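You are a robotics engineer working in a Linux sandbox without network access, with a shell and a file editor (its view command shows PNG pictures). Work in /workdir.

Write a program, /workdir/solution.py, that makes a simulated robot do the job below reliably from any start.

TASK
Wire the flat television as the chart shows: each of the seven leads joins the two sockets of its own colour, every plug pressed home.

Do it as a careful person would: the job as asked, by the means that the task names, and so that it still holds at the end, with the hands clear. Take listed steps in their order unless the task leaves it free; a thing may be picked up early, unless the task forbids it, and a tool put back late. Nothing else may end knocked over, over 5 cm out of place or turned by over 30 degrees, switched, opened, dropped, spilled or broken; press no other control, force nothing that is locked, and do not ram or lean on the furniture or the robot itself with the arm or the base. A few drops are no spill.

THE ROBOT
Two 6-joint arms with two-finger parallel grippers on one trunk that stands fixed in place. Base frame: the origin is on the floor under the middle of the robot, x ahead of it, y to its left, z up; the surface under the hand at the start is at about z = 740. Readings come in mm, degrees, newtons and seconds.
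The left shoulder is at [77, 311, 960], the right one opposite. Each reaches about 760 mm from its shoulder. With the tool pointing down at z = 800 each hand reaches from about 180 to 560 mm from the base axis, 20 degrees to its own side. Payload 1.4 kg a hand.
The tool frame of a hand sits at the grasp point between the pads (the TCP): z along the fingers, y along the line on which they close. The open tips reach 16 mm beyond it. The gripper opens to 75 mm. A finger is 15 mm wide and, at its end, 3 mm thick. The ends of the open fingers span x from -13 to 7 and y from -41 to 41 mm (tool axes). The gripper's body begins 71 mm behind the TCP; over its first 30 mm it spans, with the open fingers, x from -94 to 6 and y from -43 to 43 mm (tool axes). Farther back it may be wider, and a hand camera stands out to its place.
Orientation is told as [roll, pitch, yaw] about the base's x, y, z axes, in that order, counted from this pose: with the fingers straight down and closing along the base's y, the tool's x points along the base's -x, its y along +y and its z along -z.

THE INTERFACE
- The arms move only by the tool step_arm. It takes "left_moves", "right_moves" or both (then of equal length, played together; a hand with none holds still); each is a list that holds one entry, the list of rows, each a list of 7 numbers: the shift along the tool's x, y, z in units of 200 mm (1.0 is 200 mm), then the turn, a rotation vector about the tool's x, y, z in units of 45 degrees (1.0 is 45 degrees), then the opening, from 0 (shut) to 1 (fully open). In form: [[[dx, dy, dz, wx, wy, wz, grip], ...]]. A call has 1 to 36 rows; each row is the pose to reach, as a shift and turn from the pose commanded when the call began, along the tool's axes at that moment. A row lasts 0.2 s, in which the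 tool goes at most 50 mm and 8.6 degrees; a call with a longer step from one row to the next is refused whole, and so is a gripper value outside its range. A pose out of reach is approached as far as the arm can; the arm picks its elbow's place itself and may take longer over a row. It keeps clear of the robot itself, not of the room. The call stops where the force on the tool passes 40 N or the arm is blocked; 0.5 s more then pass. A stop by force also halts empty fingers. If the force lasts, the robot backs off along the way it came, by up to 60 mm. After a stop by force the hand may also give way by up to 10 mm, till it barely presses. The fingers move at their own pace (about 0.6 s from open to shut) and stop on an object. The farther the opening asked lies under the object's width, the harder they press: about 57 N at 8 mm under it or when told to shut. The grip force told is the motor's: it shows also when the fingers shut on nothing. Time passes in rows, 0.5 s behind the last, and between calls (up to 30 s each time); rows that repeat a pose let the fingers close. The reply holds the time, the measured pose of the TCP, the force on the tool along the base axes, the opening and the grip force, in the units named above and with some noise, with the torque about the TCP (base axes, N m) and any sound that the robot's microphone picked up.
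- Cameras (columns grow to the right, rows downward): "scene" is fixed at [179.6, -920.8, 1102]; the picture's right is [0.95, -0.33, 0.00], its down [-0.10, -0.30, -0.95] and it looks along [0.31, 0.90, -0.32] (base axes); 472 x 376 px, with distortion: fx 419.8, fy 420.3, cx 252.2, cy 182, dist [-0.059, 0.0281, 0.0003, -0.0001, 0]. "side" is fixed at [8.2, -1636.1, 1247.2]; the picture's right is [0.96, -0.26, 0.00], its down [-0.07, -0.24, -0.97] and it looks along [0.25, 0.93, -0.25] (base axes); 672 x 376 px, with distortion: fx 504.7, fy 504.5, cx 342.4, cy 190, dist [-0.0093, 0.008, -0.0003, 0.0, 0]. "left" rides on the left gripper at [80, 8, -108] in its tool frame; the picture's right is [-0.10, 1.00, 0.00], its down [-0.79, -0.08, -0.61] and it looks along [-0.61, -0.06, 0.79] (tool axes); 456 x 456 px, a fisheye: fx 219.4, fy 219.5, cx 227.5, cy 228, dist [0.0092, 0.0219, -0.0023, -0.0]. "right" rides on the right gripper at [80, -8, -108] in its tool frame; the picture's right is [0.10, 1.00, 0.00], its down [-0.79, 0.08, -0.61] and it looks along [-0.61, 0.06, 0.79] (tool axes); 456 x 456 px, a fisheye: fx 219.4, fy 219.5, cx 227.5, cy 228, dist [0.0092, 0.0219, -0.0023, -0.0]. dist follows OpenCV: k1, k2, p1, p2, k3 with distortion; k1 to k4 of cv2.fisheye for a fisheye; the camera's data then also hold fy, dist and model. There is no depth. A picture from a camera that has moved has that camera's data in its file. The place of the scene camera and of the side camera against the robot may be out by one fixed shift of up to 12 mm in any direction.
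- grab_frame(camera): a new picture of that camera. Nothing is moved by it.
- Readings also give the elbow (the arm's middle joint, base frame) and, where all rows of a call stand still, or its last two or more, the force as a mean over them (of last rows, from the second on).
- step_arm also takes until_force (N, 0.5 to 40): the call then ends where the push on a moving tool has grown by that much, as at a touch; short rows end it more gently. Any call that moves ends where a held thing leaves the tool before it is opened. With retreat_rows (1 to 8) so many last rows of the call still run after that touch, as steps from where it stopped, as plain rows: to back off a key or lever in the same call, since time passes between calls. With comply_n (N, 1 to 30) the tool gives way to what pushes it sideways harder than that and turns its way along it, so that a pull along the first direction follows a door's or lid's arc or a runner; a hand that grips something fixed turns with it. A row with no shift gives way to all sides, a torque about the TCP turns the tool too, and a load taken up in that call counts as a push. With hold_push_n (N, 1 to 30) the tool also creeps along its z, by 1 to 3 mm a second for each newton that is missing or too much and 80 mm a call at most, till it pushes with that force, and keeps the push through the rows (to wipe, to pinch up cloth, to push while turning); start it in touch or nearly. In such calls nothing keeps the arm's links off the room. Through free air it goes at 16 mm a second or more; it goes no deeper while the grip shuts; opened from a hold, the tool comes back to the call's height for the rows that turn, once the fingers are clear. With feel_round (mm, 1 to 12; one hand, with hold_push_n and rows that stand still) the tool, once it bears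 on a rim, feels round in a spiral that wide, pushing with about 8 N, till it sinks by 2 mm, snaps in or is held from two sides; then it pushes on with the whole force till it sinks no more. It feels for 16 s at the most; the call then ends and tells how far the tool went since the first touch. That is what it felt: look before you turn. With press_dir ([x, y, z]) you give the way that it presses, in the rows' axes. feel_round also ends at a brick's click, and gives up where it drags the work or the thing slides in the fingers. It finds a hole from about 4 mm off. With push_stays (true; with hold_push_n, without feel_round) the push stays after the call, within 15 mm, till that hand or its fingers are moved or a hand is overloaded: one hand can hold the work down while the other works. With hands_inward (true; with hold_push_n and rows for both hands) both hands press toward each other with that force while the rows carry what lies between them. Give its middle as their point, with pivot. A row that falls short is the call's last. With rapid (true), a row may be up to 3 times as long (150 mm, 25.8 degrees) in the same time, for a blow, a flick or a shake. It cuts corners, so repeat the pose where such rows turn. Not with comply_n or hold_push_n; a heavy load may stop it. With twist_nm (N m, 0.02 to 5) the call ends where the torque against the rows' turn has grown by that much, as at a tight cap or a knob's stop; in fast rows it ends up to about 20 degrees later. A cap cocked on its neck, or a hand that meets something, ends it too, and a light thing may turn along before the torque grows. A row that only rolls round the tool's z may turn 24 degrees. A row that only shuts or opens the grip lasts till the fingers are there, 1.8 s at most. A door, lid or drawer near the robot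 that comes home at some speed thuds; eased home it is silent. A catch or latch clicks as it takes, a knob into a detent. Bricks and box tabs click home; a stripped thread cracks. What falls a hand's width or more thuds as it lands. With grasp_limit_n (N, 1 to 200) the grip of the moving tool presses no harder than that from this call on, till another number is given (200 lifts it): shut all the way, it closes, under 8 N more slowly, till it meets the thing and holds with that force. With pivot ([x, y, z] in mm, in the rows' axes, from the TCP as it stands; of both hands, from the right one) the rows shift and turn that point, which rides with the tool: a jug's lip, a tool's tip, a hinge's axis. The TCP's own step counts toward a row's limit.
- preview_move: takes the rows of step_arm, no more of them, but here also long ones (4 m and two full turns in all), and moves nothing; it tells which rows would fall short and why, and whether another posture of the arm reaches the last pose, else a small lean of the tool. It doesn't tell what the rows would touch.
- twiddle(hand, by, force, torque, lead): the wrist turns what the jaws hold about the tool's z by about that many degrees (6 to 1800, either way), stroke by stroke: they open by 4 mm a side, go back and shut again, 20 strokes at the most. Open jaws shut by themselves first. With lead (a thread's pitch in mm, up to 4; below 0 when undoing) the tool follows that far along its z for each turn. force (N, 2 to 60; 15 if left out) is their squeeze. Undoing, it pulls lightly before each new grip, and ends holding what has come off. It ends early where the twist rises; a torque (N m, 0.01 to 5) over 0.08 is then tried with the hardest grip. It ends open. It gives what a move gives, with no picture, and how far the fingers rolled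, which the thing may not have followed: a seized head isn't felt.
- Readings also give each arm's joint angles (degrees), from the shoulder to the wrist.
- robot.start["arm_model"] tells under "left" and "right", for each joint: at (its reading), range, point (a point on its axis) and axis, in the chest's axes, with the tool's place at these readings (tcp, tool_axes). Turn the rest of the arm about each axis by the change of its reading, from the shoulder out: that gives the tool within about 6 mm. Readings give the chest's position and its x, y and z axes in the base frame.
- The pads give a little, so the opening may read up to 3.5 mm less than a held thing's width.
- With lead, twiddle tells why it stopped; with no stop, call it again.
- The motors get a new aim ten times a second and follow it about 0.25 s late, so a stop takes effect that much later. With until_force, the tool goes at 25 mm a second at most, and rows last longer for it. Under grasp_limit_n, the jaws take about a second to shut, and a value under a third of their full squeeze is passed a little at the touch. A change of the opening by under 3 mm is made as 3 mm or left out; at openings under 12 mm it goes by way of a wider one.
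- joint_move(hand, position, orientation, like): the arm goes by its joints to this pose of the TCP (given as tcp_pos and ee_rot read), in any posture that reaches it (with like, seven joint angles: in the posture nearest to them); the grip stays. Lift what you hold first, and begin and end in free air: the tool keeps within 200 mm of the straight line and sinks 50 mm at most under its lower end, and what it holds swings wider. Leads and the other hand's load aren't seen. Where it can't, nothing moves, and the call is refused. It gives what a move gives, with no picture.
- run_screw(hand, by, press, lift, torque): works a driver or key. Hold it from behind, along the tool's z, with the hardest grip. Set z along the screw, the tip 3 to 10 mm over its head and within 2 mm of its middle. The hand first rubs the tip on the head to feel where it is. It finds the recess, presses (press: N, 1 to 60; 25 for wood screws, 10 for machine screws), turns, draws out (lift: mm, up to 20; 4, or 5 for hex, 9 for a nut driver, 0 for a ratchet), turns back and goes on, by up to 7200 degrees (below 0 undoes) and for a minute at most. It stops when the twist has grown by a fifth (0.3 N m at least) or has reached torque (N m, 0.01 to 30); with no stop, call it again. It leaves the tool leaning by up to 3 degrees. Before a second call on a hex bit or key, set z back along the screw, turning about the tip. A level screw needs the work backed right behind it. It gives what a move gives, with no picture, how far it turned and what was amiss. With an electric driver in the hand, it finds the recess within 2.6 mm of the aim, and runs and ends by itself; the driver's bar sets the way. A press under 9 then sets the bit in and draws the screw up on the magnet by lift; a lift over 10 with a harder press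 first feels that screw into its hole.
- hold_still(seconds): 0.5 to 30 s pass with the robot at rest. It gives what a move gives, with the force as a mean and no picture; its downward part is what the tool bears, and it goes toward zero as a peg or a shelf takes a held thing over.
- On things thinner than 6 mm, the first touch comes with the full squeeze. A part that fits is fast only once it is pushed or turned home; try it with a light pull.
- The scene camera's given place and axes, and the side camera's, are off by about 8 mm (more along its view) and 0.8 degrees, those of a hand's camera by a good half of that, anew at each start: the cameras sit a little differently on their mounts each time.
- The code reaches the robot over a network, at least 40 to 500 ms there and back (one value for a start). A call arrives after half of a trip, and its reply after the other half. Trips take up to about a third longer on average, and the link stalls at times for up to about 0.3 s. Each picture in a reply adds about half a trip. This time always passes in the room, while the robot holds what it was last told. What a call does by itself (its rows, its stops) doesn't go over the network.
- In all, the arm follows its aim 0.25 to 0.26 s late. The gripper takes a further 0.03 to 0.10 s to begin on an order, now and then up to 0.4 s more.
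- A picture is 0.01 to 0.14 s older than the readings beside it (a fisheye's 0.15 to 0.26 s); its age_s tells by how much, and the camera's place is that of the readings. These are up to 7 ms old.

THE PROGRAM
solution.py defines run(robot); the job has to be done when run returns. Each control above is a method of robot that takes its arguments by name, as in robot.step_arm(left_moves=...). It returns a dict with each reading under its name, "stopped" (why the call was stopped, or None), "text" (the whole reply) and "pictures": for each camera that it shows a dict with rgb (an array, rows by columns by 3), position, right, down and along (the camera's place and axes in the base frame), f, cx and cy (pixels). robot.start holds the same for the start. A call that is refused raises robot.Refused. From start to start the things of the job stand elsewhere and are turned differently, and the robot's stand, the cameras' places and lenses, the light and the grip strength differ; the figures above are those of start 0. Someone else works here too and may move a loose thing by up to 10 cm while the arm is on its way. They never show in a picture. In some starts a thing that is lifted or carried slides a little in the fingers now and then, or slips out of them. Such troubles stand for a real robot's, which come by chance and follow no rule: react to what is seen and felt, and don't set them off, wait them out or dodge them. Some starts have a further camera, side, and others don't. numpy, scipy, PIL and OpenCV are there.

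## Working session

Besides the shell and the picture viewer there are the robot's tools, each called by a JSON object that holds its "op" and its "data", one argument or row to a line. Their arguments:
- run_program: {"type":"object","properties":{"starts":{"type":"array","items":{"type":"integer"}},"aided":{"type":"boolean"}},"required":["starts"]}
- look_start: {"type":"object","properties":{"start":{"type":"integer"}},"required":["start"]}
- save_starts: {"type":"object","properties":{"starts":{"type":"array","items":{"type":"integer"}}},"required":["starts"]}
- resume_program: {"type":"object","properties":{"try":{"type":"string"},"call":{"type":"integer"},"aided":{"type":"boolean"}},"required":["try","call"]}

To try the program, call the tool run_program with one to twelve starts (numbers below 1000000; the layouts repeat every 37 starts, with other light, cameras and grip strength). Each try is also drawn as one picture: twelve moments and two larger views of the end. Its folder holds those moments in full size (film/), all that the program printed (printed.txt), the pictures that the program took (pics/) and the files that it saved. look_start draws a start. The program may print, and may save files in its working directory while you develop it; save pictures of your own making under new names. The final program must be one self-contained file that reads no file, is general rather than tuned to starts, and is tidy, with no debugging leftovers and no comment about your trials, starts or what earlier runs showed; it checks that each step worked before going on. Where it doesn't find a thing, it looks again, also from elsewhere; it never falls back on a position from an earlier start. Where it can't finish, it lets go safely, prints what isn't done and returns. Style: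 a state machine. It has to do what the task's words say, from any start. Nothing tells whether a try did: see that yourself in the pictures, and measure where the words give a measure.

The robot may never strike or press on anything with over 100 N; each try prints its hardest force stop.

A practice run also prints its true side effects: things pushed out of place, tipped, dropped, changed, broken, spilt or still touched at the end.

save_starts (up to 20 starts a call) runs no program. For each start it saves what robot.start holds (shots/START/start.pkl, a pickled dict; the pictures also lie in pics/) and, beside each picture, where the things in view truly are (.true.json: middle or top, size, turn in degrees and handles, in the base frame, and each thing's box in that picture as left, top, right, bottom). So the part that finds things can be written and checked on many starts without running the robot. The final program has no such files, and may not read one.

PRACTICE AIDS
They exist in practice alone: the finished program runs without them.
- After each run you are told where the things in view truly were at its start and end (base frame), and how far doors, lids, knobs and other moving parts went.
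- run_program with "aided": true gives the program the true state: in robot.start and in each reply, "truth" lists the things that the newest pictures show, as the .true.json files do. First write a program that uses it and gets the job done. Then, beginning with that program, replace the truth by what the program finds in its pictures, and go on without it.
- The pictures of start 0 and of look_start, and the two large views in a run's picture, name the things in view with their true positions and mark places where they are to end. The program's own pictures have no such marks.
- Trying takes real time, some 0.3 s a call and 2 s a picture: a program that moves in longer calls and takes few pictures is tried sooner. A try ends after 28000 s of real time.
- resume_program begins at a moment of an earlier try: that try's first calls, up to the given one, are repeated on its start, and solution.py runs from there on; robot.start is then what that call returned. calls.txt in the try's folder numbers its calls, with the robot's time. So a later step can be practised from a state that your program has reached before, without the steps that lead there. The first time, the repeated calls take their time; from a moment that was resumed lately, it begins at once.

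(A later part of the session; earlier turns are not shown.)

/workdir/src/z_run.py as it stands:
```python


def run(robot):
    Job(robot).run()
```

```bash
cd /workdir && ls && wc -l src/*.py dev/*.py && cat build.sh lg.sh
```

```text
__pycache__
build.sh
dev
lg.sh
pics
runs
shots
solution.py
src
start0
up.py
v
   135 src/a_base.py
   509 src/b_see.py
   245 src/c_plan.py
   135 src/d_move.py
   158 src/e_cell.py
   374 src/f_job.py
     4 src/z_run.py
     8 dev/b0.py
    40 dev/ba.py
    23 dev/ba2.py
    30 dev/ba3.py
    36 dev/base0.py
    50 dev/base1.py
    52 dev/base2.py
    56 dev/base3.py
    35 dev/cam0.py
    93 dev/head.py
    82 dev/hook.py
    37 dev/k.py
    33 dev/kf.py
    21 dev/kf2.py
    14 dev/kin.py
    29 dev/kin0.py
  1556 dev/lib.py
    22 dev/lv.py
    33 dev/pm.py
    81 dev/pp.py
     8 dev/t.py
    36 dev/u.py
    30 dev/x1.py
     5 dev/x2.py
  3970 total
#!/bin/bash
cd /workdir; cat src/[a-w]_*.py > dev/lib.py
if [ -z "$1" ]; then cat dev/lib.py src/z_run.py > solution.py; else cat dev/lib.py dev/hook.py $1 > solution.py; fi
python -m py_compile solution.py; python -m pyflakes solution.py 2>/dev/null | head
#!/bin/bash
# lg.sh run_start from to
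f=runs/${1/_/_start}/log.txt
awk -v a=${2:-33} -v b=${3:-99999} '{n=substr($2,2)+0; if (n>=a && n<=b) {$1=""; print}}' $f | sed -E 's/ +/ /g; s/\[ /[/g; s/ \]/]/g; s/ in tool//' | cut -c1-${W:-170}
```

```bash
cd /workdir && cat src/a_base.py src/b_see.py
```

```text
"""Wire the flat television: seven leads, each between the two sockets of its colour.

One hand (the helper) lifts a lead by its cable.  The other (the inserter) takes the
hanging plug and seats it, then takes the second plug from the helper and seats that.
Lengths are in mm, angles in degrees, forces in N; poses are 4x4 matrices.
"""
from functools import cached_property

import cv2
import numpy as np
from scipy import ndimage
from scipy.optimize import least_squares
from scipy.spatial.transform import Rotation

HANDS = ("left", "right")
OTHER = {"left": "right", "right": "left"}
SIDE = {"left": 1, "right": -1}
X, Y, Z = np.eye(3)
TABLE_Z = 740.0


# ---------------------------------------------------------------- geometry

def norm(v):
    return np.linalg.norm(v, axis=-1)


def unit(v):
    return v / np.maximum(norm(v), 1e-9)[..., None]


def frame(rot=np.eye(3), at=(0, 0, 0)):
    rot, at = np.asarray(rot, float), np.asarray(at, float)
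    pose = np.zeros(np.broadcast_shapes(rot.shape[:-2], at.shape[:-1]) + (4, 4))
    pose[..., :3, :3], pose[..., :3, 3], pose[..., 3, 3] = rot, at, 1
    return pose


def shift(*by):
    return frame(at=by[0] if len(by) == 1 else np.stack(np.broadcast_arrays(*by), -1))


def turn(axis, angle=1.0):
    """A turn about the axis by angle times the axis's length."""
    vec = np.asarray(axis, float) * np.asarray(angle, float)[..., None]
    rot = Rotation.from_rotvec(vec.reshape(-1, 3), degrees=True).as_matrix()
    return frame(rot.reshape(vec.shape[:-1] + (3, 3)))


def inv(pose):
    rot = np.swapaxes(pose[..., :3, :3], -1, -2)
    return frame(rot, -(rot @ pose[..., :3, 3:])[..., 0])


def place(pose):
    return pose[..., :3, 3]


def put(pose, points):
    """Points (n, 3) carried by one pose or by a stack of poses."""
    return np.asarray(points, float) @ np.swapaxes(pose[..., :3, :3], -1, -2) + pose[..., None, :3, 3]


def twist(x):
    """The pose of a six-vector: a shift, then a rotation vector."""
    x = np.asarray(x, float)
    return shift(x[..., :3]) @ turn(x[..., 3:])


def untwist(pose):
    return np.r_[place(pose), Rotation.from_matrix(pose[:3, :3]).as_rotvec(degrees=True)]


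def heading(vector):
    return np.degrees(np.arctan2(vector[..., 1], vector[..., 0]))


DOWN = turn(Y, 180)


def attitude(yaw, pitch, roll=0.0):
    """The tool turned from fingers-down; a positive pitch lowers its camera."""
    return turn(Z, yaw) @ turn(Y, -np.asarray(pitch)) @ DOWN @ turn(Z, roll)


# ---------------------------------------------------------------- the arms

JOINT_LOW = np.array([-148.0, -88, 16, -88, 2, -118])
JOINT_HIGH = np.array([173.0, 118, 175, 88, 178, 118])
UPPER_ARM, FOREARM, ELBOW_OFFSET = 264.0, 252.24, 13.76


def joint_frames(hand, q):
    """Each joint's frame and axis, and the tool's pose, at these joint angles."""
    s = -SIDE[hand]
    q = np.asarray(q, float) - [0, 0, 90, 0, 90, 0]
    links = (((60, -300 * s, 960), s * Z), ((20, 0, 0), Y), ((0, 0, 264), Y),
             ((245, 0, 60), Y), ((74, 0, 0), -s * Z), ((0, 0, 0), s * X))
    pose, joints = np.eye(4), []
    for i, (offset, axis) in enumerate(links):
        pose = pose @ shift(offset) @ turn(axis, q[..., i])
        joints.append((place(pose), pose[..., :3, :3] @ axis))
    return joints, pose @ shift(166.3, 0, -44) @ turn(Y, 90)


def forward(hand, q):
    return joint_frames(hand, q)[1]


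def inverse(hand, pose):
    """Joint angles for tool poses, and their margin to the nearest limit (below 0: out of reach)."""
    s = -SIDE[hand]
    wrist = put(pose, [[-44, 0, -166.3]])[..., 0, :] - [60, -300 * s, 960]
    azimuth = heading(wrist)
    local = turn(Z, -azimuth) @ pose
    swing = np.degrees(np.arcsin(np.clip(local[..., 1, 2], -1, 1)))
    dip = np.arctan2(-local[..., 2, 2], local[..., 0, 2])
    out = norm(wrist[..., :2]) - 20 - 74 * np.cos(dip)
    up = wrist[..., 2] + 74 * np.sin(dip)
    k = (out ** 2 + up ** 2 - UPPER_ARM ** 2 - FOREARM ** 2) / (2 * UPPER_ARM * FOREARM)
    bend = np.arccos(np.clip(k, -1, 1))
    shoulder = np.degrees(np.arctan2(out, up) - np.arctan2(FOREARM * np.sin(bend), UPPER_ARM + FOREARM * np.cos(bend)))
    elbow = np.degrees(bend) + ELBOW_OFFSET
    rest = turn(Z, -swing) @ turn(Y, -np.degrees(dip)) @ local
    roll = np.degrees(np.arctan2(rest[..., 2, 1], rest[..., 1, 1]))
    q = np.stack([s * azimuth, shoulder, elbow, np.degrees(dip) - shoulder - elbow + 90, 90 - s * swing, s * roll], -1)
    margin = np.minimum(q - JOINT_LOW, JOINT_HIGH - q).min(-1)
    return q, margin - 100 * np.maximum(np.abs(k) - 1, 0)


def jacobian(hand, q, point):
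    """Speed of a point on the tool (m) and the tool's turn, for each radian of each joint."""
    return np.array([np.r_[np.cross(axis, point - at) / 1000, axis] for at, axis in joint_frames(hand, q)[0]]).T


# ---------------------------------------------------------------- pictures

HUES = {"red": 2, "orange": 23, "brown": 23, "yellow": 47, "green": 135, "blue": 221}
HUE_WIDTH = {"red": 7, "orange": 7, "brown": 8, "yellow": 8, "green": 24, "blue": 14}
CUES = (*HUES, "white", "dark", "none")
TABLE_TINT = np.array([0.93, 1.0, 0.975])

# The outline of a finger as its camera sees it: x, distance from the pad's face, z.
FINGER = np.array([(-40.6, 1.85, -23.7), (-20.6, 0.4, -1.7), (-6.6, 0.2, 14.3), (5.9, -0.1, 14.3), (5.9, 2.7, 14.3),
                   (5.9, 5.2, 1.3), (5.9, 6.5, -7.7), (5.9, 11.3, -21.7), (5.9, 17.9, -36.7), (6, 27, -58)])
RANDOM = np.random.default_rng(0)


def sample(image, uv, channel=None):
    """Bilinear values of an image (rows, columns, channels) at pixel places."""
    u = np.clip(uv[..., 0], 0, image.shape[1] - 1.001)
    v = np.clip(uv[..., 1], 0, image.shape[0] - 1.001)
    i, j = v.astype(int), u.astype(int)
    a, b = v - i, u - j
    if channel is None:
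        a, b, channel = a[..., None], b[..., None], slice(None)
    return ((image[i, j, channel] * (1 - b) + image[i, j + 1, channel] * b) * (1 - a)
            + (image[i + 1, j, channel] * (1 - b) + image[i + 1, j + 1, channel] * b) * a)


def ramp(x, low, high):
    return np.clip((x - low) / (high - low), 0, 1)


def colour_cues(rgb):
    """For each cue, how well each pixel of a white-balanced image has that colour (0 to 1)."""
    hue, saturation, value = cv2.split(cv2.cvtColor(rgb.astype(np.float32), cv2.COLOR_RGB2HSV))
    strength = saturation * value / (value + 0.08)
    maps = []
    for name, centre in HUES.items():
        off = ((hue - centre + 180) % 360 - 180) / (HUE_WIDTH[name] + 1.0 / (strength + 0.05))
        maps.append(np.exp(-0.5 * off ** 2) * ramp(strength, *((0.12, 0.32) if name == "brown" else (0.14, 0.45))))
    maps += [ramp(strength, 0.3, 0.12) * ramp(value, 0.3, 1.5), ramp(value, 0.8, 0.2), np.zeros_like(value)]
    return np.dstack(maps)


class View:
    """A hand camera's picture, with the tool's pose and the camera's place on the tool."""

    def __init__(self, picture, tool, mount, gap, balance):
        self.rgb = cv2.GaussianBlur(picture["rgb"].astype(np.float32) / balance.astype(np.float32), (0, 0), 0.6)
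        self.focal = np.array([picture["f"], picture["fy"]])
        self.centre = np.array([picture["cx"], picture["cy"]])
        self.lens = np.r_[np.asarray(picture["dist"])[::-1], 1]
        self.tool, self.gap, self.pose = tool, gap, tool @ mount
        self.eye = place(self.pose)

    def project(self, points):
        local = (points - self.eye) @ self.pose[:3, :3]
        radius = norm(local[..., :2])
        angle = np.minimum(np.arctan2(radius, local[..., 2]), 1.6)
        scale = angle * np.polyval(self.lens, angle ** 2) / np.maximum(radius, 1e-9)
        return local[..., :2] * scale[..., None] * self.focal + self.centre

    def ray(self, uv):
        flat = (np.asarray(uv, float) - self.centre) / self.focal
        angle = norm(flat)
        for _ in range(6):
            angle = norm(flat) / np.polyval(self.lens, angle ** 2)
        local = np.concatenate([unit(flat) * np.sin(angle)[..., None], np.cos(angle)[..., None]], -1)
        return local @ self.pose[:3, :3].T

    @cached_property
    def cues(self):
        return colour_cues(self.rgb)

    @cached_property
    def free(self):
        """The pixels that the hand itself does not cover."""
        mask = np.zeros(self.rgb.shape[:2], np.uint8)
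        cv2.circle(mask, tuple(int(c) for c in self.centre), min(mask.shape) // 2 - 5, 1, -1)
        body = [(7, y, -56) for y in range(-64, 65, 8)] + [(7, 64, -150), (7, -64, -150)]
        for outline in (*(finger_outline(self.gap, side, root=True) for side in (1, -1)), np.array(body, float)):
            cv2.fillPoly(mask, [np.round(self.project(put(self.tool, outline)) * 16).astype(np.int32)], 0, shift=4)
        return mask.astype(np.float32)[..., None]

    def sees(self, uv):
        return sample(self.free, uv, 0) > 0.5

    def find_edges(self, uv, normal, cue, reach):
        """Along each normal, the offset to the likeliest edge and the trust in it."""
        steps = np.arange(-reach - 1, reach + 1.01, 0.5)
        line = uv[:, None] + steps[:, None] * normal[:, None]
        along = normal[:, None, ::-1] * [0.7, -0.7]
        profile = (sample(self.rgb, line + along) + sample(self.rgb, line - along)) / 2
        slope = norm(profile[:, 2:] - profile[:, :-2])
        left, mid, right = slope[:, :-2], slope[:, 1:-1], slope[:, 2:]
        offset = steps[2:-2] + 0.25 * np.clip((right - left) / np.maximum(2 * mid - left - right, 1e-6), -1, 1)
        contrast = mid / (norm(profile[:, 2:-2]) + 0.4)
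        trust = ((mid >= left) & (mid > right)) * contrast ** 2 / (contrast ** 2 + 0.04 ** 2)
        inner, outer = (sample(self.cues, line[:, 2:-2] + d * normal[:, None], cue[:, None]) for d in (-1.6, 1.6))
        trust *= np.where(cue[:, None] == CUES.index("none"), 0.5, np.clip(0.25 + 1.5 * (inner - outer), 0.02, 1))
        best = np.argmax(trust * np.sqrt(contrast) * np.exp(-(offset / reach) ** 2), 1)
        rows = np.arange(len(uv))
        return offset[rows, best], trust[rows, best]

    def fit(self, outline, pose, prior, spread, reaches=(5, 3, 2, 2, 1.5)):
        """Move a model till its edges lie on the picture's; returns its pose and the share of edges found.

        outline(view, pose) gives edge points, tangents and outward directions in the model's frame, and
        their cues.  spread tells how far the pose may lie from the prior, along and about the model's axes.
        """
        stiffness = 1 / np.square(spread)
        found = 0.0
        for reach in reaches:
            points, tangent, outward, cue = outline(self, pose)
            if len(points) < 8:
                return pose, 0.0
            uv = self.project(put(pose, points))
            grad = np.stack([self.project(put(pose, points + 0.1 * axis)) - uv for axis in np.eye(3)], -1) / 0.1
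            normal = unit((grad @ tangent[..., None])[..., 0])[:, ::-1] * [1, -1]
            normal *= np.sign(np.einsum("ni,nij,nj->n", normal, grad, outward) + 1e-9)[:, None]
            push = np.einsum("ni,nij->nj", normal, grad)
            slope = np.hstack([push, np.radians(np.cross(points, push))])
            offset, trust = self.find_edges(uv, normal, cue, reach)
            away, step = untwist(inv(prior) @ pose), np.zeros(6)
            for _ in range(4):
                weight = 1.5 * trust / (1 + ((offset - slope @ step) / (0.3 * reach)) ** 2) ** 2
                step = np.linalg.solve(slope.T * weight @ slope + np.diag(stiffness),
                                       slope.T * weight @ offset - stiffness * away)
            pose = pose @ twist(step)
            found = float(np.mean((np.abs(offset - slope @ step) < 0.8) & (trust > 0.12)))
        return pose, found

    def rate(self, probes, poses, edge_weight=1.0):
        """How well a model fits at each pose: its colour inside, none outside, and contrast at its edges."""
        inner, outer, cue, filling, filling_cue = probes
        uv = self.project(put(poses, np.vstack([inner, outer, filling])))
        limit = np.array(self.rgb.shape[1::-1]) - 1
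        u, v = np.moveaxis(np.clip(uv + 0.5, 0, limit).astype(int), -1, 0)
        free = self.free[v, u, 0]
        colour = self.cues[v, u, np.r_[cue, cue, filling_cue]] * free
        n = len(inner)
        both = free[:, :n] * free[:, n:2 * n] if len(filling) else 1
        score = ((colour[:, :n] - colour[:, n:2 * n]) * both).mean(1)
        if len(filling):
            score += 0.5 * colour[:, 2 * n:].mean(1)
        if edge_weight:
            a, b = self.rgb[v[:, :n], u[:, :n]], self.rgb[v[:, n:2 * n], u[:, n:2 * n]]
            contrast = norm(a - b) / (norm(a + b) / 2 + 0.4)
            score += edge_weight * (both * contrast / (contrast + 0.1)).mean(1)
        return score

    def search(self, probes, prior, spread, about=None, count=2500, edge_weight=1.0):
        """The best-rated pose round the prior; spread is along and about the axes of the frame 'about'."""
        about = prior if about is None else about
        x = RANDOM.normal(size=(count, 6))
        for width in (0.35, 0.22, 0.14, 0.08, 0.04, 0.0):
            poses = about @ twist(x * spread) @ inv(about) @ prior
            score = self.rate(probes, poses, edge_weight) - 0.004 * np.square(x).sum(1)
            order = np.argsort(-score)
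            elite = x[order[:max(4, int(120 * width))]]
            x = np.vstack([elite, elite[RANDOM.integers(len(elite), size=count // 3)]
                           + RANDOM.normal(size=(count // 3, 6)) * width * RANDOM.uniform(0.3, 1.2, (count // 3, 1))])
        return poses[order[0]], float(score[order[0]])


def finger_outline(gap, side, root=False):
    corners = np.vstack([FINGER, [(-60, 3, -58)]]) if root else FINGER[:-1]
    return (corners + [0, gap / 2, 0]) * [1, side, 1]


def along_line(corners, step):
    """Evenly spread points of a polyline, and its direction at each."""
    points, tangents = [], []
    for a, b in zip(corners[:-1], corners[1:]):
        count = max(1, round(norm(b - a) / step))
        points += [a + (b - a) * (i + 0.5) / count for i in range(count)]
        tangents += [unit(b - a)] * count
    return np.array(points), np.array(tangents)


def calibrate_mount(view, nominal):
    """The camera's true place on the tool, from where its own open fingers show."""
    parts = []
    for side in (1, -1):
        corners = put(inv(nominal), finger_outline(view.gap, side))
        for stretch, step in ((corners[:3], 2.5), (corners[2:6], 1.0), (corners[5:], 2.0)):
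            points, tangent = along_line(stretch, step)
            parts.append((points, tangent, side * unit(np.cross(tangent, points))))
    points, tangent, outward = (np.vstack(part) for part in zip(*parts))
    cue = np.full(len(points), CUES.index("dark"))
    spread = np.array([3, 3, 5, 0.4, 0.4, 0.4])
    pose, _ = view.search((points - 1.5 * outward, points + 1.5 * outward, cue, points[:0], cue[:0]), view.pose, spread)
    pose, found = view.fit(lambda *_: (points, tangent, outward, cue), pose, view.pose, 2 * spread, (4, 3, 2, 2, 1.5))
< truncated lines 326-386 >
...elf.cue), 1)
        filling = (points + self.middle[owner])[coloured] / 2
        return points - depth * outward, points + depth * outward, cue, filling[::2], cue[coloured][::2]


# ---------------------------------------------------------------- the television and its plugs

# The television's frame lies in the plane of the sockets' tops; each slot is long along its y.
SOCKETS = {"yellow": ((-89.3, -177.6), (29.0, -154.6)), "green": ((-89.1, -21.4), (-31.1, -124.5)),
           "white": ((-89.0, 45.9), (-31.0, -47.4)), "blue": ((54.2, -94.6), (113.6, -4.5)),
           "red": ((24.2, -44.5), (24.4, 75.9)), "orange": ((69.7, 156.2), (115.7, 60.7)),
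           "brown": ((-12.6, 151.2), (-88.8, 179.3))}
SOCKET_TOP = 779.5
BOARDS = [((13, -100, -13), (127, 152, 0), "green"), ((29, 115, -13), (135, 123, 0), "yellow"),
          ((116, -64, -13), (32, 148, 0), "green"), ((-88.5, -160, -13), (29, 70, 0), "green")]
HOUSINGS = [((*xy, -5.8), (18.7, 18.8, 11.6), colour) for colour, pair in SOCKETS.items() for xy in pair]
SLOTS = [((*xy, 0), (6.6, 12.6, 0), "dark") for pair in SOCKETS.values() for xy in pair]
TV_COARSE, TV_FINE = Boxes(BOARDS, 8), Boxes(HOUSINGS, 4)
TV_WHOLE = Boxes(BOARDS + HOUSINGS, 6)
TV_SHARP = Boxes(HOUSINGS + SLOTS, 3)


def tv_guess(x, y, yaw):
    return shift(x, y, SOCKET_TOP) @ turn(Z, yaw)


def find_tv(view, guess, slack):
    """The television's pose from a view high above it, and the share of its edges found."""
    spread = np.array([slack, slack, 6, 2, 2, 3 + slack / 8])
    pose, _ = view.search(TV_COARSE.probes(view, guess, 12), guess, spread, edge_weight=0)
    return track_tv(view, pose, 6, 2.0)


def track_tv(view, prior, slack, tilt):
    """The television's pose near a prior that may be off by a shift and by a turn about the camera."""
    spread = np.array([slack] * 3 + [tilt] * 3)
    pose, _ = view.search(TV_WHOLE.probes(view, prior, 4, 220, masked=True), prior, spread, view.pose, 1500, 0.3)
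    pose, _ = view.search(TV_FINE.probes(view, pose, 2, 220, masked=True), pose, spread / 3, view.pose, 900, 0.5)
    return view.fit(TV_SHARP.outline, pose, pose, [10, 10, 10, 3, 3, 3], (3, 3, 2, 2, 1.5))


# A plug's frame lies in the middle of its body: z points to the tongue, x across its 13 mm, y across its 16 mm.
PLUG_TIP, PLUG_BACK, SEAT_HEIGHT = 17.0, 10.0, 10.0
PLUG_BOXES = (((0, 0, 13.5), (6.1, 12.1, 7.1)), ((0, 0, 0), (12.9, 16, 20)))
PLUG_RODS = ((2.85, -10, -14.4), (1.6, -14.4, -24))
PLUGS = {colour: Boxes([(*PLUG_BOXES[0], "none"), (*PLUG_BOXES[1], colour)], 1.8) for colour in SOCKETS}
OPPONENT = unit(np.array([(1, 1, 1), (1, -1, 0), (1, 1, -2.0)]))


def plug_faces(eye):
    """The corners of the eight faces that a plug turns to an eye: tongue, body, then boot and cable."""
    faces, square, across = [], np.array([(1, 1), (1, -1), (-1, -1), (-1, 1)]), unit(np.cross(Z, eye))
    for middle, size in PLUG_BOXES:
        for axis, side in enumerate(np.where(eye > middle, 1, -1)):
            faces.append(middle + np.roll(np.c_[np.full(4, side), square * [1, side]], axis, 1) * size / 2)
    for radius, near, far in PLUG_RODS:
        faces.append(np.outer([near, far, far, near], Z) + np.outer(square[:, 0] * radius, across))
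    return np.vstack(faces)


class PlugPatch:
    """The part of a picture round a plug, to be matched by a drawing of that plug."""

    def __init__(self, view, colour, pose):
        uv = view.project(put(pose, [(x, y, z) for x in (-9, 9) for y in (-9, 9) for z in (-21, 18)]))
        limit = np.array(view.rgb.shape[1::-1])
        self.corner = np.clip(uv.min(0) - 9, 0, limit - 20).astype(int)
        end = np.clip(uv.max(0) + 9, self.corner + 20, np.minimum(limit, self.corner + 120)).astype(int)
        box = np.s_[self.corner[1]:end[1], self.corner[0]:end[0]]
        self.view, self.shape = view, view.rgb[box].shape[:2]
        self.image = view.rgb[box].reshape(-1, 3) @ OPPONENT.T
        self.free = cv2.erode(view.free[box], np.ones((3, 3))).ravel()
        self.cue = view.cues[box][..., CUES.index(colour)].ravel()
        self.pixels = np.indices(self.shape)[::-1].reshape(2, -1).astype(np.float32)
        middle, front = view.project(put(pose, [0 * Z, PLUG_BACK * Z])) - self.corner
        along = np.clip((self.pixels.T - middle) @ unit(front - middle) / (norm(front - middle) + 3), -1.2, 1.2)
        self.shading = np.c_[along, along ** 2 - 0.3]

    def blur(self, flat, width=1.05):
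        image = np.ascontiguousarray(flat.reshape(*self.shape, -1), np.float32)
        return cv2.GaussianBlur(image, (0, 0), width).reshape(len(flat), -1)

    def draw(self, poses):
        """For each pose and face, the share of each pixel that the face covers."""
        eye = put(inv(poses[0]), [self.view.eye])[0]
        corners = self.view.project(put(poses, plug_faces(eye))).reshape(-1, 8, 4, 2) - self.corner
        normal = (unit(np.roll(corners, -1, -2) - corners)[..., ::-1] * [-1, 1]).astype(np.float32)
        inside = np.clip(normal @ self.pixels - (normal * corners).sum(-1, keepdims=True).astype(np.float32), -0.5, 0.5)
        cover, rest = np.maximum(inside[:, :, :2] + inside[:, :, 2:], 0).prod(2), 1
        for part in np.argsort([10 - eye[2], 0, eye[2] + 10]):
            cover[:, 3 * part:3 * part + 3] *= rest
            rest = rest - cover[:, 3 * part:3 * part + 3].sum(1, keepdims=True)
        return cover

    def improve(self, pose, prior, spread):
        """One step towards the pose whose drawing matches best; returns it and the mismatch before the step."""
        nudge = np.array([0.2, 0.2, 0.2, 1, 1, 1])
        covers = self.draw(pose @ twist(np.vstack([np.zeros(6), np.diag(nudge)])))
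        faces = self.blur(covers[0].T)
        through = 1 - faces.sum(1, keepdims=True)

        # What lies behind the plug is guessed from the pixels round it, and trusted as far as these are alike.
        sums = ramp(through, 0.96, 1) * np.c_[self.image, self.image ** 2, np.ones(len(faces))]
        sums = self.blur(sums, 2) + 0.01 * self.blur(sums, 6) + 1e-4 * sums.mean(0) + 1e-9
        behind, squares = np.split(sums[:, :6] / sums[:, 6:], 2, 1)
        base = np.average(self.image, 0, faces[:, 3:6].sum(1) ** 4 * self.free * (0.05 + self.cue) + 1e-6)
        noise = np.square((0.03 + 0.05 * norm(base)) * np.array([1, 0.6, 0.6]))
        variance = noise + 3 * through ** 2 * np.maximum(squares - behind ** 2, 0)

        # Each face has one shade of the body's colour, or of grey; the light may fade along the plug.
        wanted, weight = self.image - through * behind, self.free[:, None] / variance
        shades = tints = np.array([base[0] * X] * 3 + [base] * 5) + 1e-3 * X
        ridge, light = np.array([0.5, 10, 10]) / noise, np.ones((len(faces), 1))
        for _ in range(3):
            lit = faces * light
            weighted = lit.T * weight.T[:, None]
            normal = weighted @ lit + ridge[:, None, None] * np.eye(8)
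            usual = np.c_[tints[:, 0], tints[:, 1:] * np.maximum(shades[:, :1] / tints[:, :1], 0.1)]
            shades = np.linalg.solve(normal, weighted @ wanted.T[..., None] + (ridge * usual).T[..., None])[..., 0].T
            plain = faces @ shades
            trust = weight * plain * (1 - through) ** 8
            fade = np.linalg.solve(self.shading.T * (trust * plain).sum(1) @ self.shading + 2000 * np.eye(2),
                                   self.shading.T @ (trust * (wanted - plain)).sum(1))
            light = 1 + self.shading @ fade[:, None]
            residual = wanted - light * plain
            misfit = (residual ** 2 / variance).sum(1) / 4
            weight = (self.free / (1 + misfit))[:, None] / variance

        change = (covers[1:] - covers[0]) / nudge[:, None, None].astype(np.float32)
        slope = self.blur((np.c_[shades, np.ones(8)].T.astype(np.float32) @ change).T).reshape(-1, 4, 6)
        slope = np.swapaxes(slope[:, :3] * light[..., None] - slope[:, 3:] * behind[..., None], 0, 1)
        slope = slope - lit @ np.linalg.solve(normal, weighted @ slope)
        pull = np.swapaxes(slope * weight.T[..., None], 1, 2) / 2
        away, stiffness = untwist(inv(prior) @ pose), 1 / np.square(spread)
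        step = np.linalg.solve((pull @ slope).sum(0) + np.diag(stiffness),
                               1.5 * (pull @ residual.T[..., None]).sum(0)[:, 0] - stiffness * away)
        mismatch = (self.free @ (np.log1p(misfit) + np.log(variance / noise).sum(1) / 8)
                    + (ridge * np.square(shades - usual)).sum() / 4 + 2 * np.square(away) @ stiffness)
        return pose @ twist(step), mismatch


def find_plug(view, colour, prior, spread):
    """A plug's pose near a prior (spread: along and about the plug's axes), and the share of its edges found."""
    model, spread, pose = PLUGS[colour], np.array(spread, float), prior
    if spread[:3].max() > 3:
        pose, _ = view.search(model.probes(view, pose, 2.5), pose, spread * [1, 1, 1, 0.5, 0.5, 0], edge_weight=0.4)
    patch, guesses = PlugPatch(view, colour, pose), [pose]
    depths = (-8, 0, 8, 16) if spread[:3].max() > 8 else (-4, 0, 4)
    for roll in np.arange(-90, 90, 18.0):
        for depth in depths if abs(roll) < 2.5 * spread[5] else ():
            start = shift(depth * unit(place(pose) - view.eye)) @ pose @ turn(Z, roll)
            guess, _ = view.fit(model.outline, start, prior @ turn(Z, roll), np.minimum(spread, 12), (4, 3, 2, 1.5))
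            if all(norm(untwist(inv(other) @ guess) / np.repeat([1.5, 5], 3)) > 1 for other in guesses):
                guesses.append(guess)
    for keep, steps in ((4, 1), (2, 3), (1, 3), (1, 4)):
        ranked = []
        for guess in guesses:
            for _ in range(steps):
                guess, mismatch = patch.improve(guess, prior, spread)
            ranked.append((mismatch, guess))
        guesses = [guess for _, guess in sorted(ranked, key=lambda entry: entry[0])[:keep]]
    return guesses[0], view.fit(model.outline, guesses[0], guesses[0], np.full(6, 0.05), (1.5,))[1]


def fit_offsets(sightings, tv):
    """Each arm's joint offsets and the television's pose, from (hand, joints, television in the tool's frame)."""
    def residuals(x):
        errors = [untwist(inv(tv_guess(*x[:3]) @ inv(seen)) @ forward(hand, q + x[3:].reshape(2, 6)[HANDS.index(hand)]))
                  for hand, q, seen in sightings]
        return np.r_[(errors / np.repeat([1.5, 0.4], 3)).ravel(), x[3:] / np.tile([2, 0.8, 0.8, 2.5, 2, 2], 2)]

    x = least_squares(residuals, np.r_[place(tv)[:2], heading(tv[:3, 0]), np.zeros(12)], loss="soft_l1").x
    return dict(zip(HANDS, x[3:].reshape(2, 6))), tv_guess(*x[:3])


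# ---------------------------------------------------------------- leads lying about

LEAD_LENGTH = {"brown": 221, "orange": 242, "blue": 243, "white": 245, "green": 243, "red": 256, "yellow": 256}
TRACE_STEP = 7.0


def level(angle):
    """Level unit vectors with these headings."""
    angle = np.radians(angle)
    return np.stack([np.cos(angle), np.sin(angle), np.zeros_like(angle)], -1)


def colour_at(view, colour, points):
    uv = view.project(points)
    return sample(view.cues, uv, CUES.index(colour)) * view.sees(uv)


def plug_likeness(view, colour, points):
    """How much a plug of this colour seems to lie at each point."""
    ring = level(np.arange(0, 360, 30.0))
    core, edge, around = (points[..., None, :] + radius * ring for radius in (4, 11, 24))
    likeness = np.sort(colour_at(view, colour, core), -1)[..., 2:].mean(-1)
    likeness -= np.sort(colour_at(view, colour, around), -1)[..., 9]
    if colour in ("orange", "brown"):
        chroma = np.ptp(sample(view.rgb, view.project(np.concatenate([core, edge], -2))), axis=-1).max(-1)
        chroma /= np.median(sample(view.rgb, view.project(around))[..., 1], -1) + 0.05
        likeness *= ramp(chroma, *((0.5, 0.7) if colour == "orange" else (0.7, 0.5)))
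    return ramp(likeness, 0, 0.2 if colour == "white" else 0.6)


def trace_cable(view, colour, plug, whole):
    """The likeliest course of a cable that leaves this plug, whole or a stretch, and its score (0 to 1)."""
    angle = np.arange(0, 360, 4.0)
    paths, score = np.tile(plug - 5 * Z, (len(angle), 1, 1)), np.zeros(len(angle))
    steps = round((LEAD_LENGTH[colour] - 5 if whole else 90) / TRACE_STEP)
    for step in range(steps):
        bends = np.array([-16, -7, 0, 7, 16]) if step > 1 else np.zeros(1)
        angle, score = (angle[:, None] + bends).ravel(), (score[:, None] - (bends / 35) ** 2).ravel()
        paths = np.repeat(paths, len(bends), 0)
        head = paths[:, -1] + TRACE_STEP * level(angle)
        paths = np.concatenate([paths, head[:, None]], 1)
        if 1 < step < steps - 2:
            on, *beside = (colour_at(view, colour, head + d * level(angle + 90)) for d in (0, 5, -5, 11, -11))
            ridge = on - (np.sort(beside, 0)[2] if colour == "white" else np.maximum(*beside[:2]))
            score += np.tanh(np.maximum(ridge, 0) / (0.1 if colour == "white" else 0.3))
            order = np.argsort(-score)
            _, first = np.unique(np.round(np.c_[head[:, :2] / 1.2, angle / 8])[order], axis=0, return_index=True)
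            keep = order[np.sort(first)[:250]]
            paths, angle, score = paths[keep], angle[keep], score[keep]
    score = score / (steps - 4)
    if whole:
        ends = paths[:, -1, None] + 5 * Z + level(angle)[:, None] * [[-7], [0], [7]]
        score *= 0.7 + 0.3 * plug_likeness(view, colour, ends).max(1)
    return paths[np.argmax(score)], score.max()


def find_lead(view, colour, allowed, height=TABLE_Z, whole=True):
    """A lying lead's course from a plug on, and its score; allowed(points) tells where to look for that plug."""
    grid = np.stack(np.meshgrid(np.arange(130, 800, 3.0), np.arange(-700, 740, 3.0), height + 9, indexing="ij"), -1)
    grid = grid[:, :, 0]
    smooth = ndimage.uniform_filter(colour_at(view, colour, grid), 3)
    spots = grid[(smooth > ndimage.uniform_filter(smooth, 13) + 0.06) & allowed(grid)]
    likeness = plug_likeness(view, colour, spots)
    best = None, 0.0
    for _ in range(5):
        if likeness.max(initial=0) < 0.3:
            break
        near = norm(spots - spots[np.argmax(likeness)])
        path, score = trace_cable(view, colour, np.average(spots[near < 16], 0, likeness[near < 16] ** 3), whole)
        best = max(best, (path, score * (0.6 + 0.4 * likeness.max())), key=lambda found: found[1])
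        likeness = likeness * (near > 20)
    return best


def clutter(view, colour, points):
    """How much of other leads lies at each point of the table."""
    uv = view.project(points)
    cues = sample(view.cues, uv)
    others = [i for i, name in enumerate(HUES) if HUES[name] != HUES.get(colour)]
    white = cues[..., CUES.index("white")]
    white = ramp(white - np.median(white), 0.1, 0.25) * (colour != "white")
    return np.maximum(cues[..., others].max(-1) * (cues[..., CUES.index(colour)] < 0.5 + (colour == "white")), white) * view.sees(uv)
```

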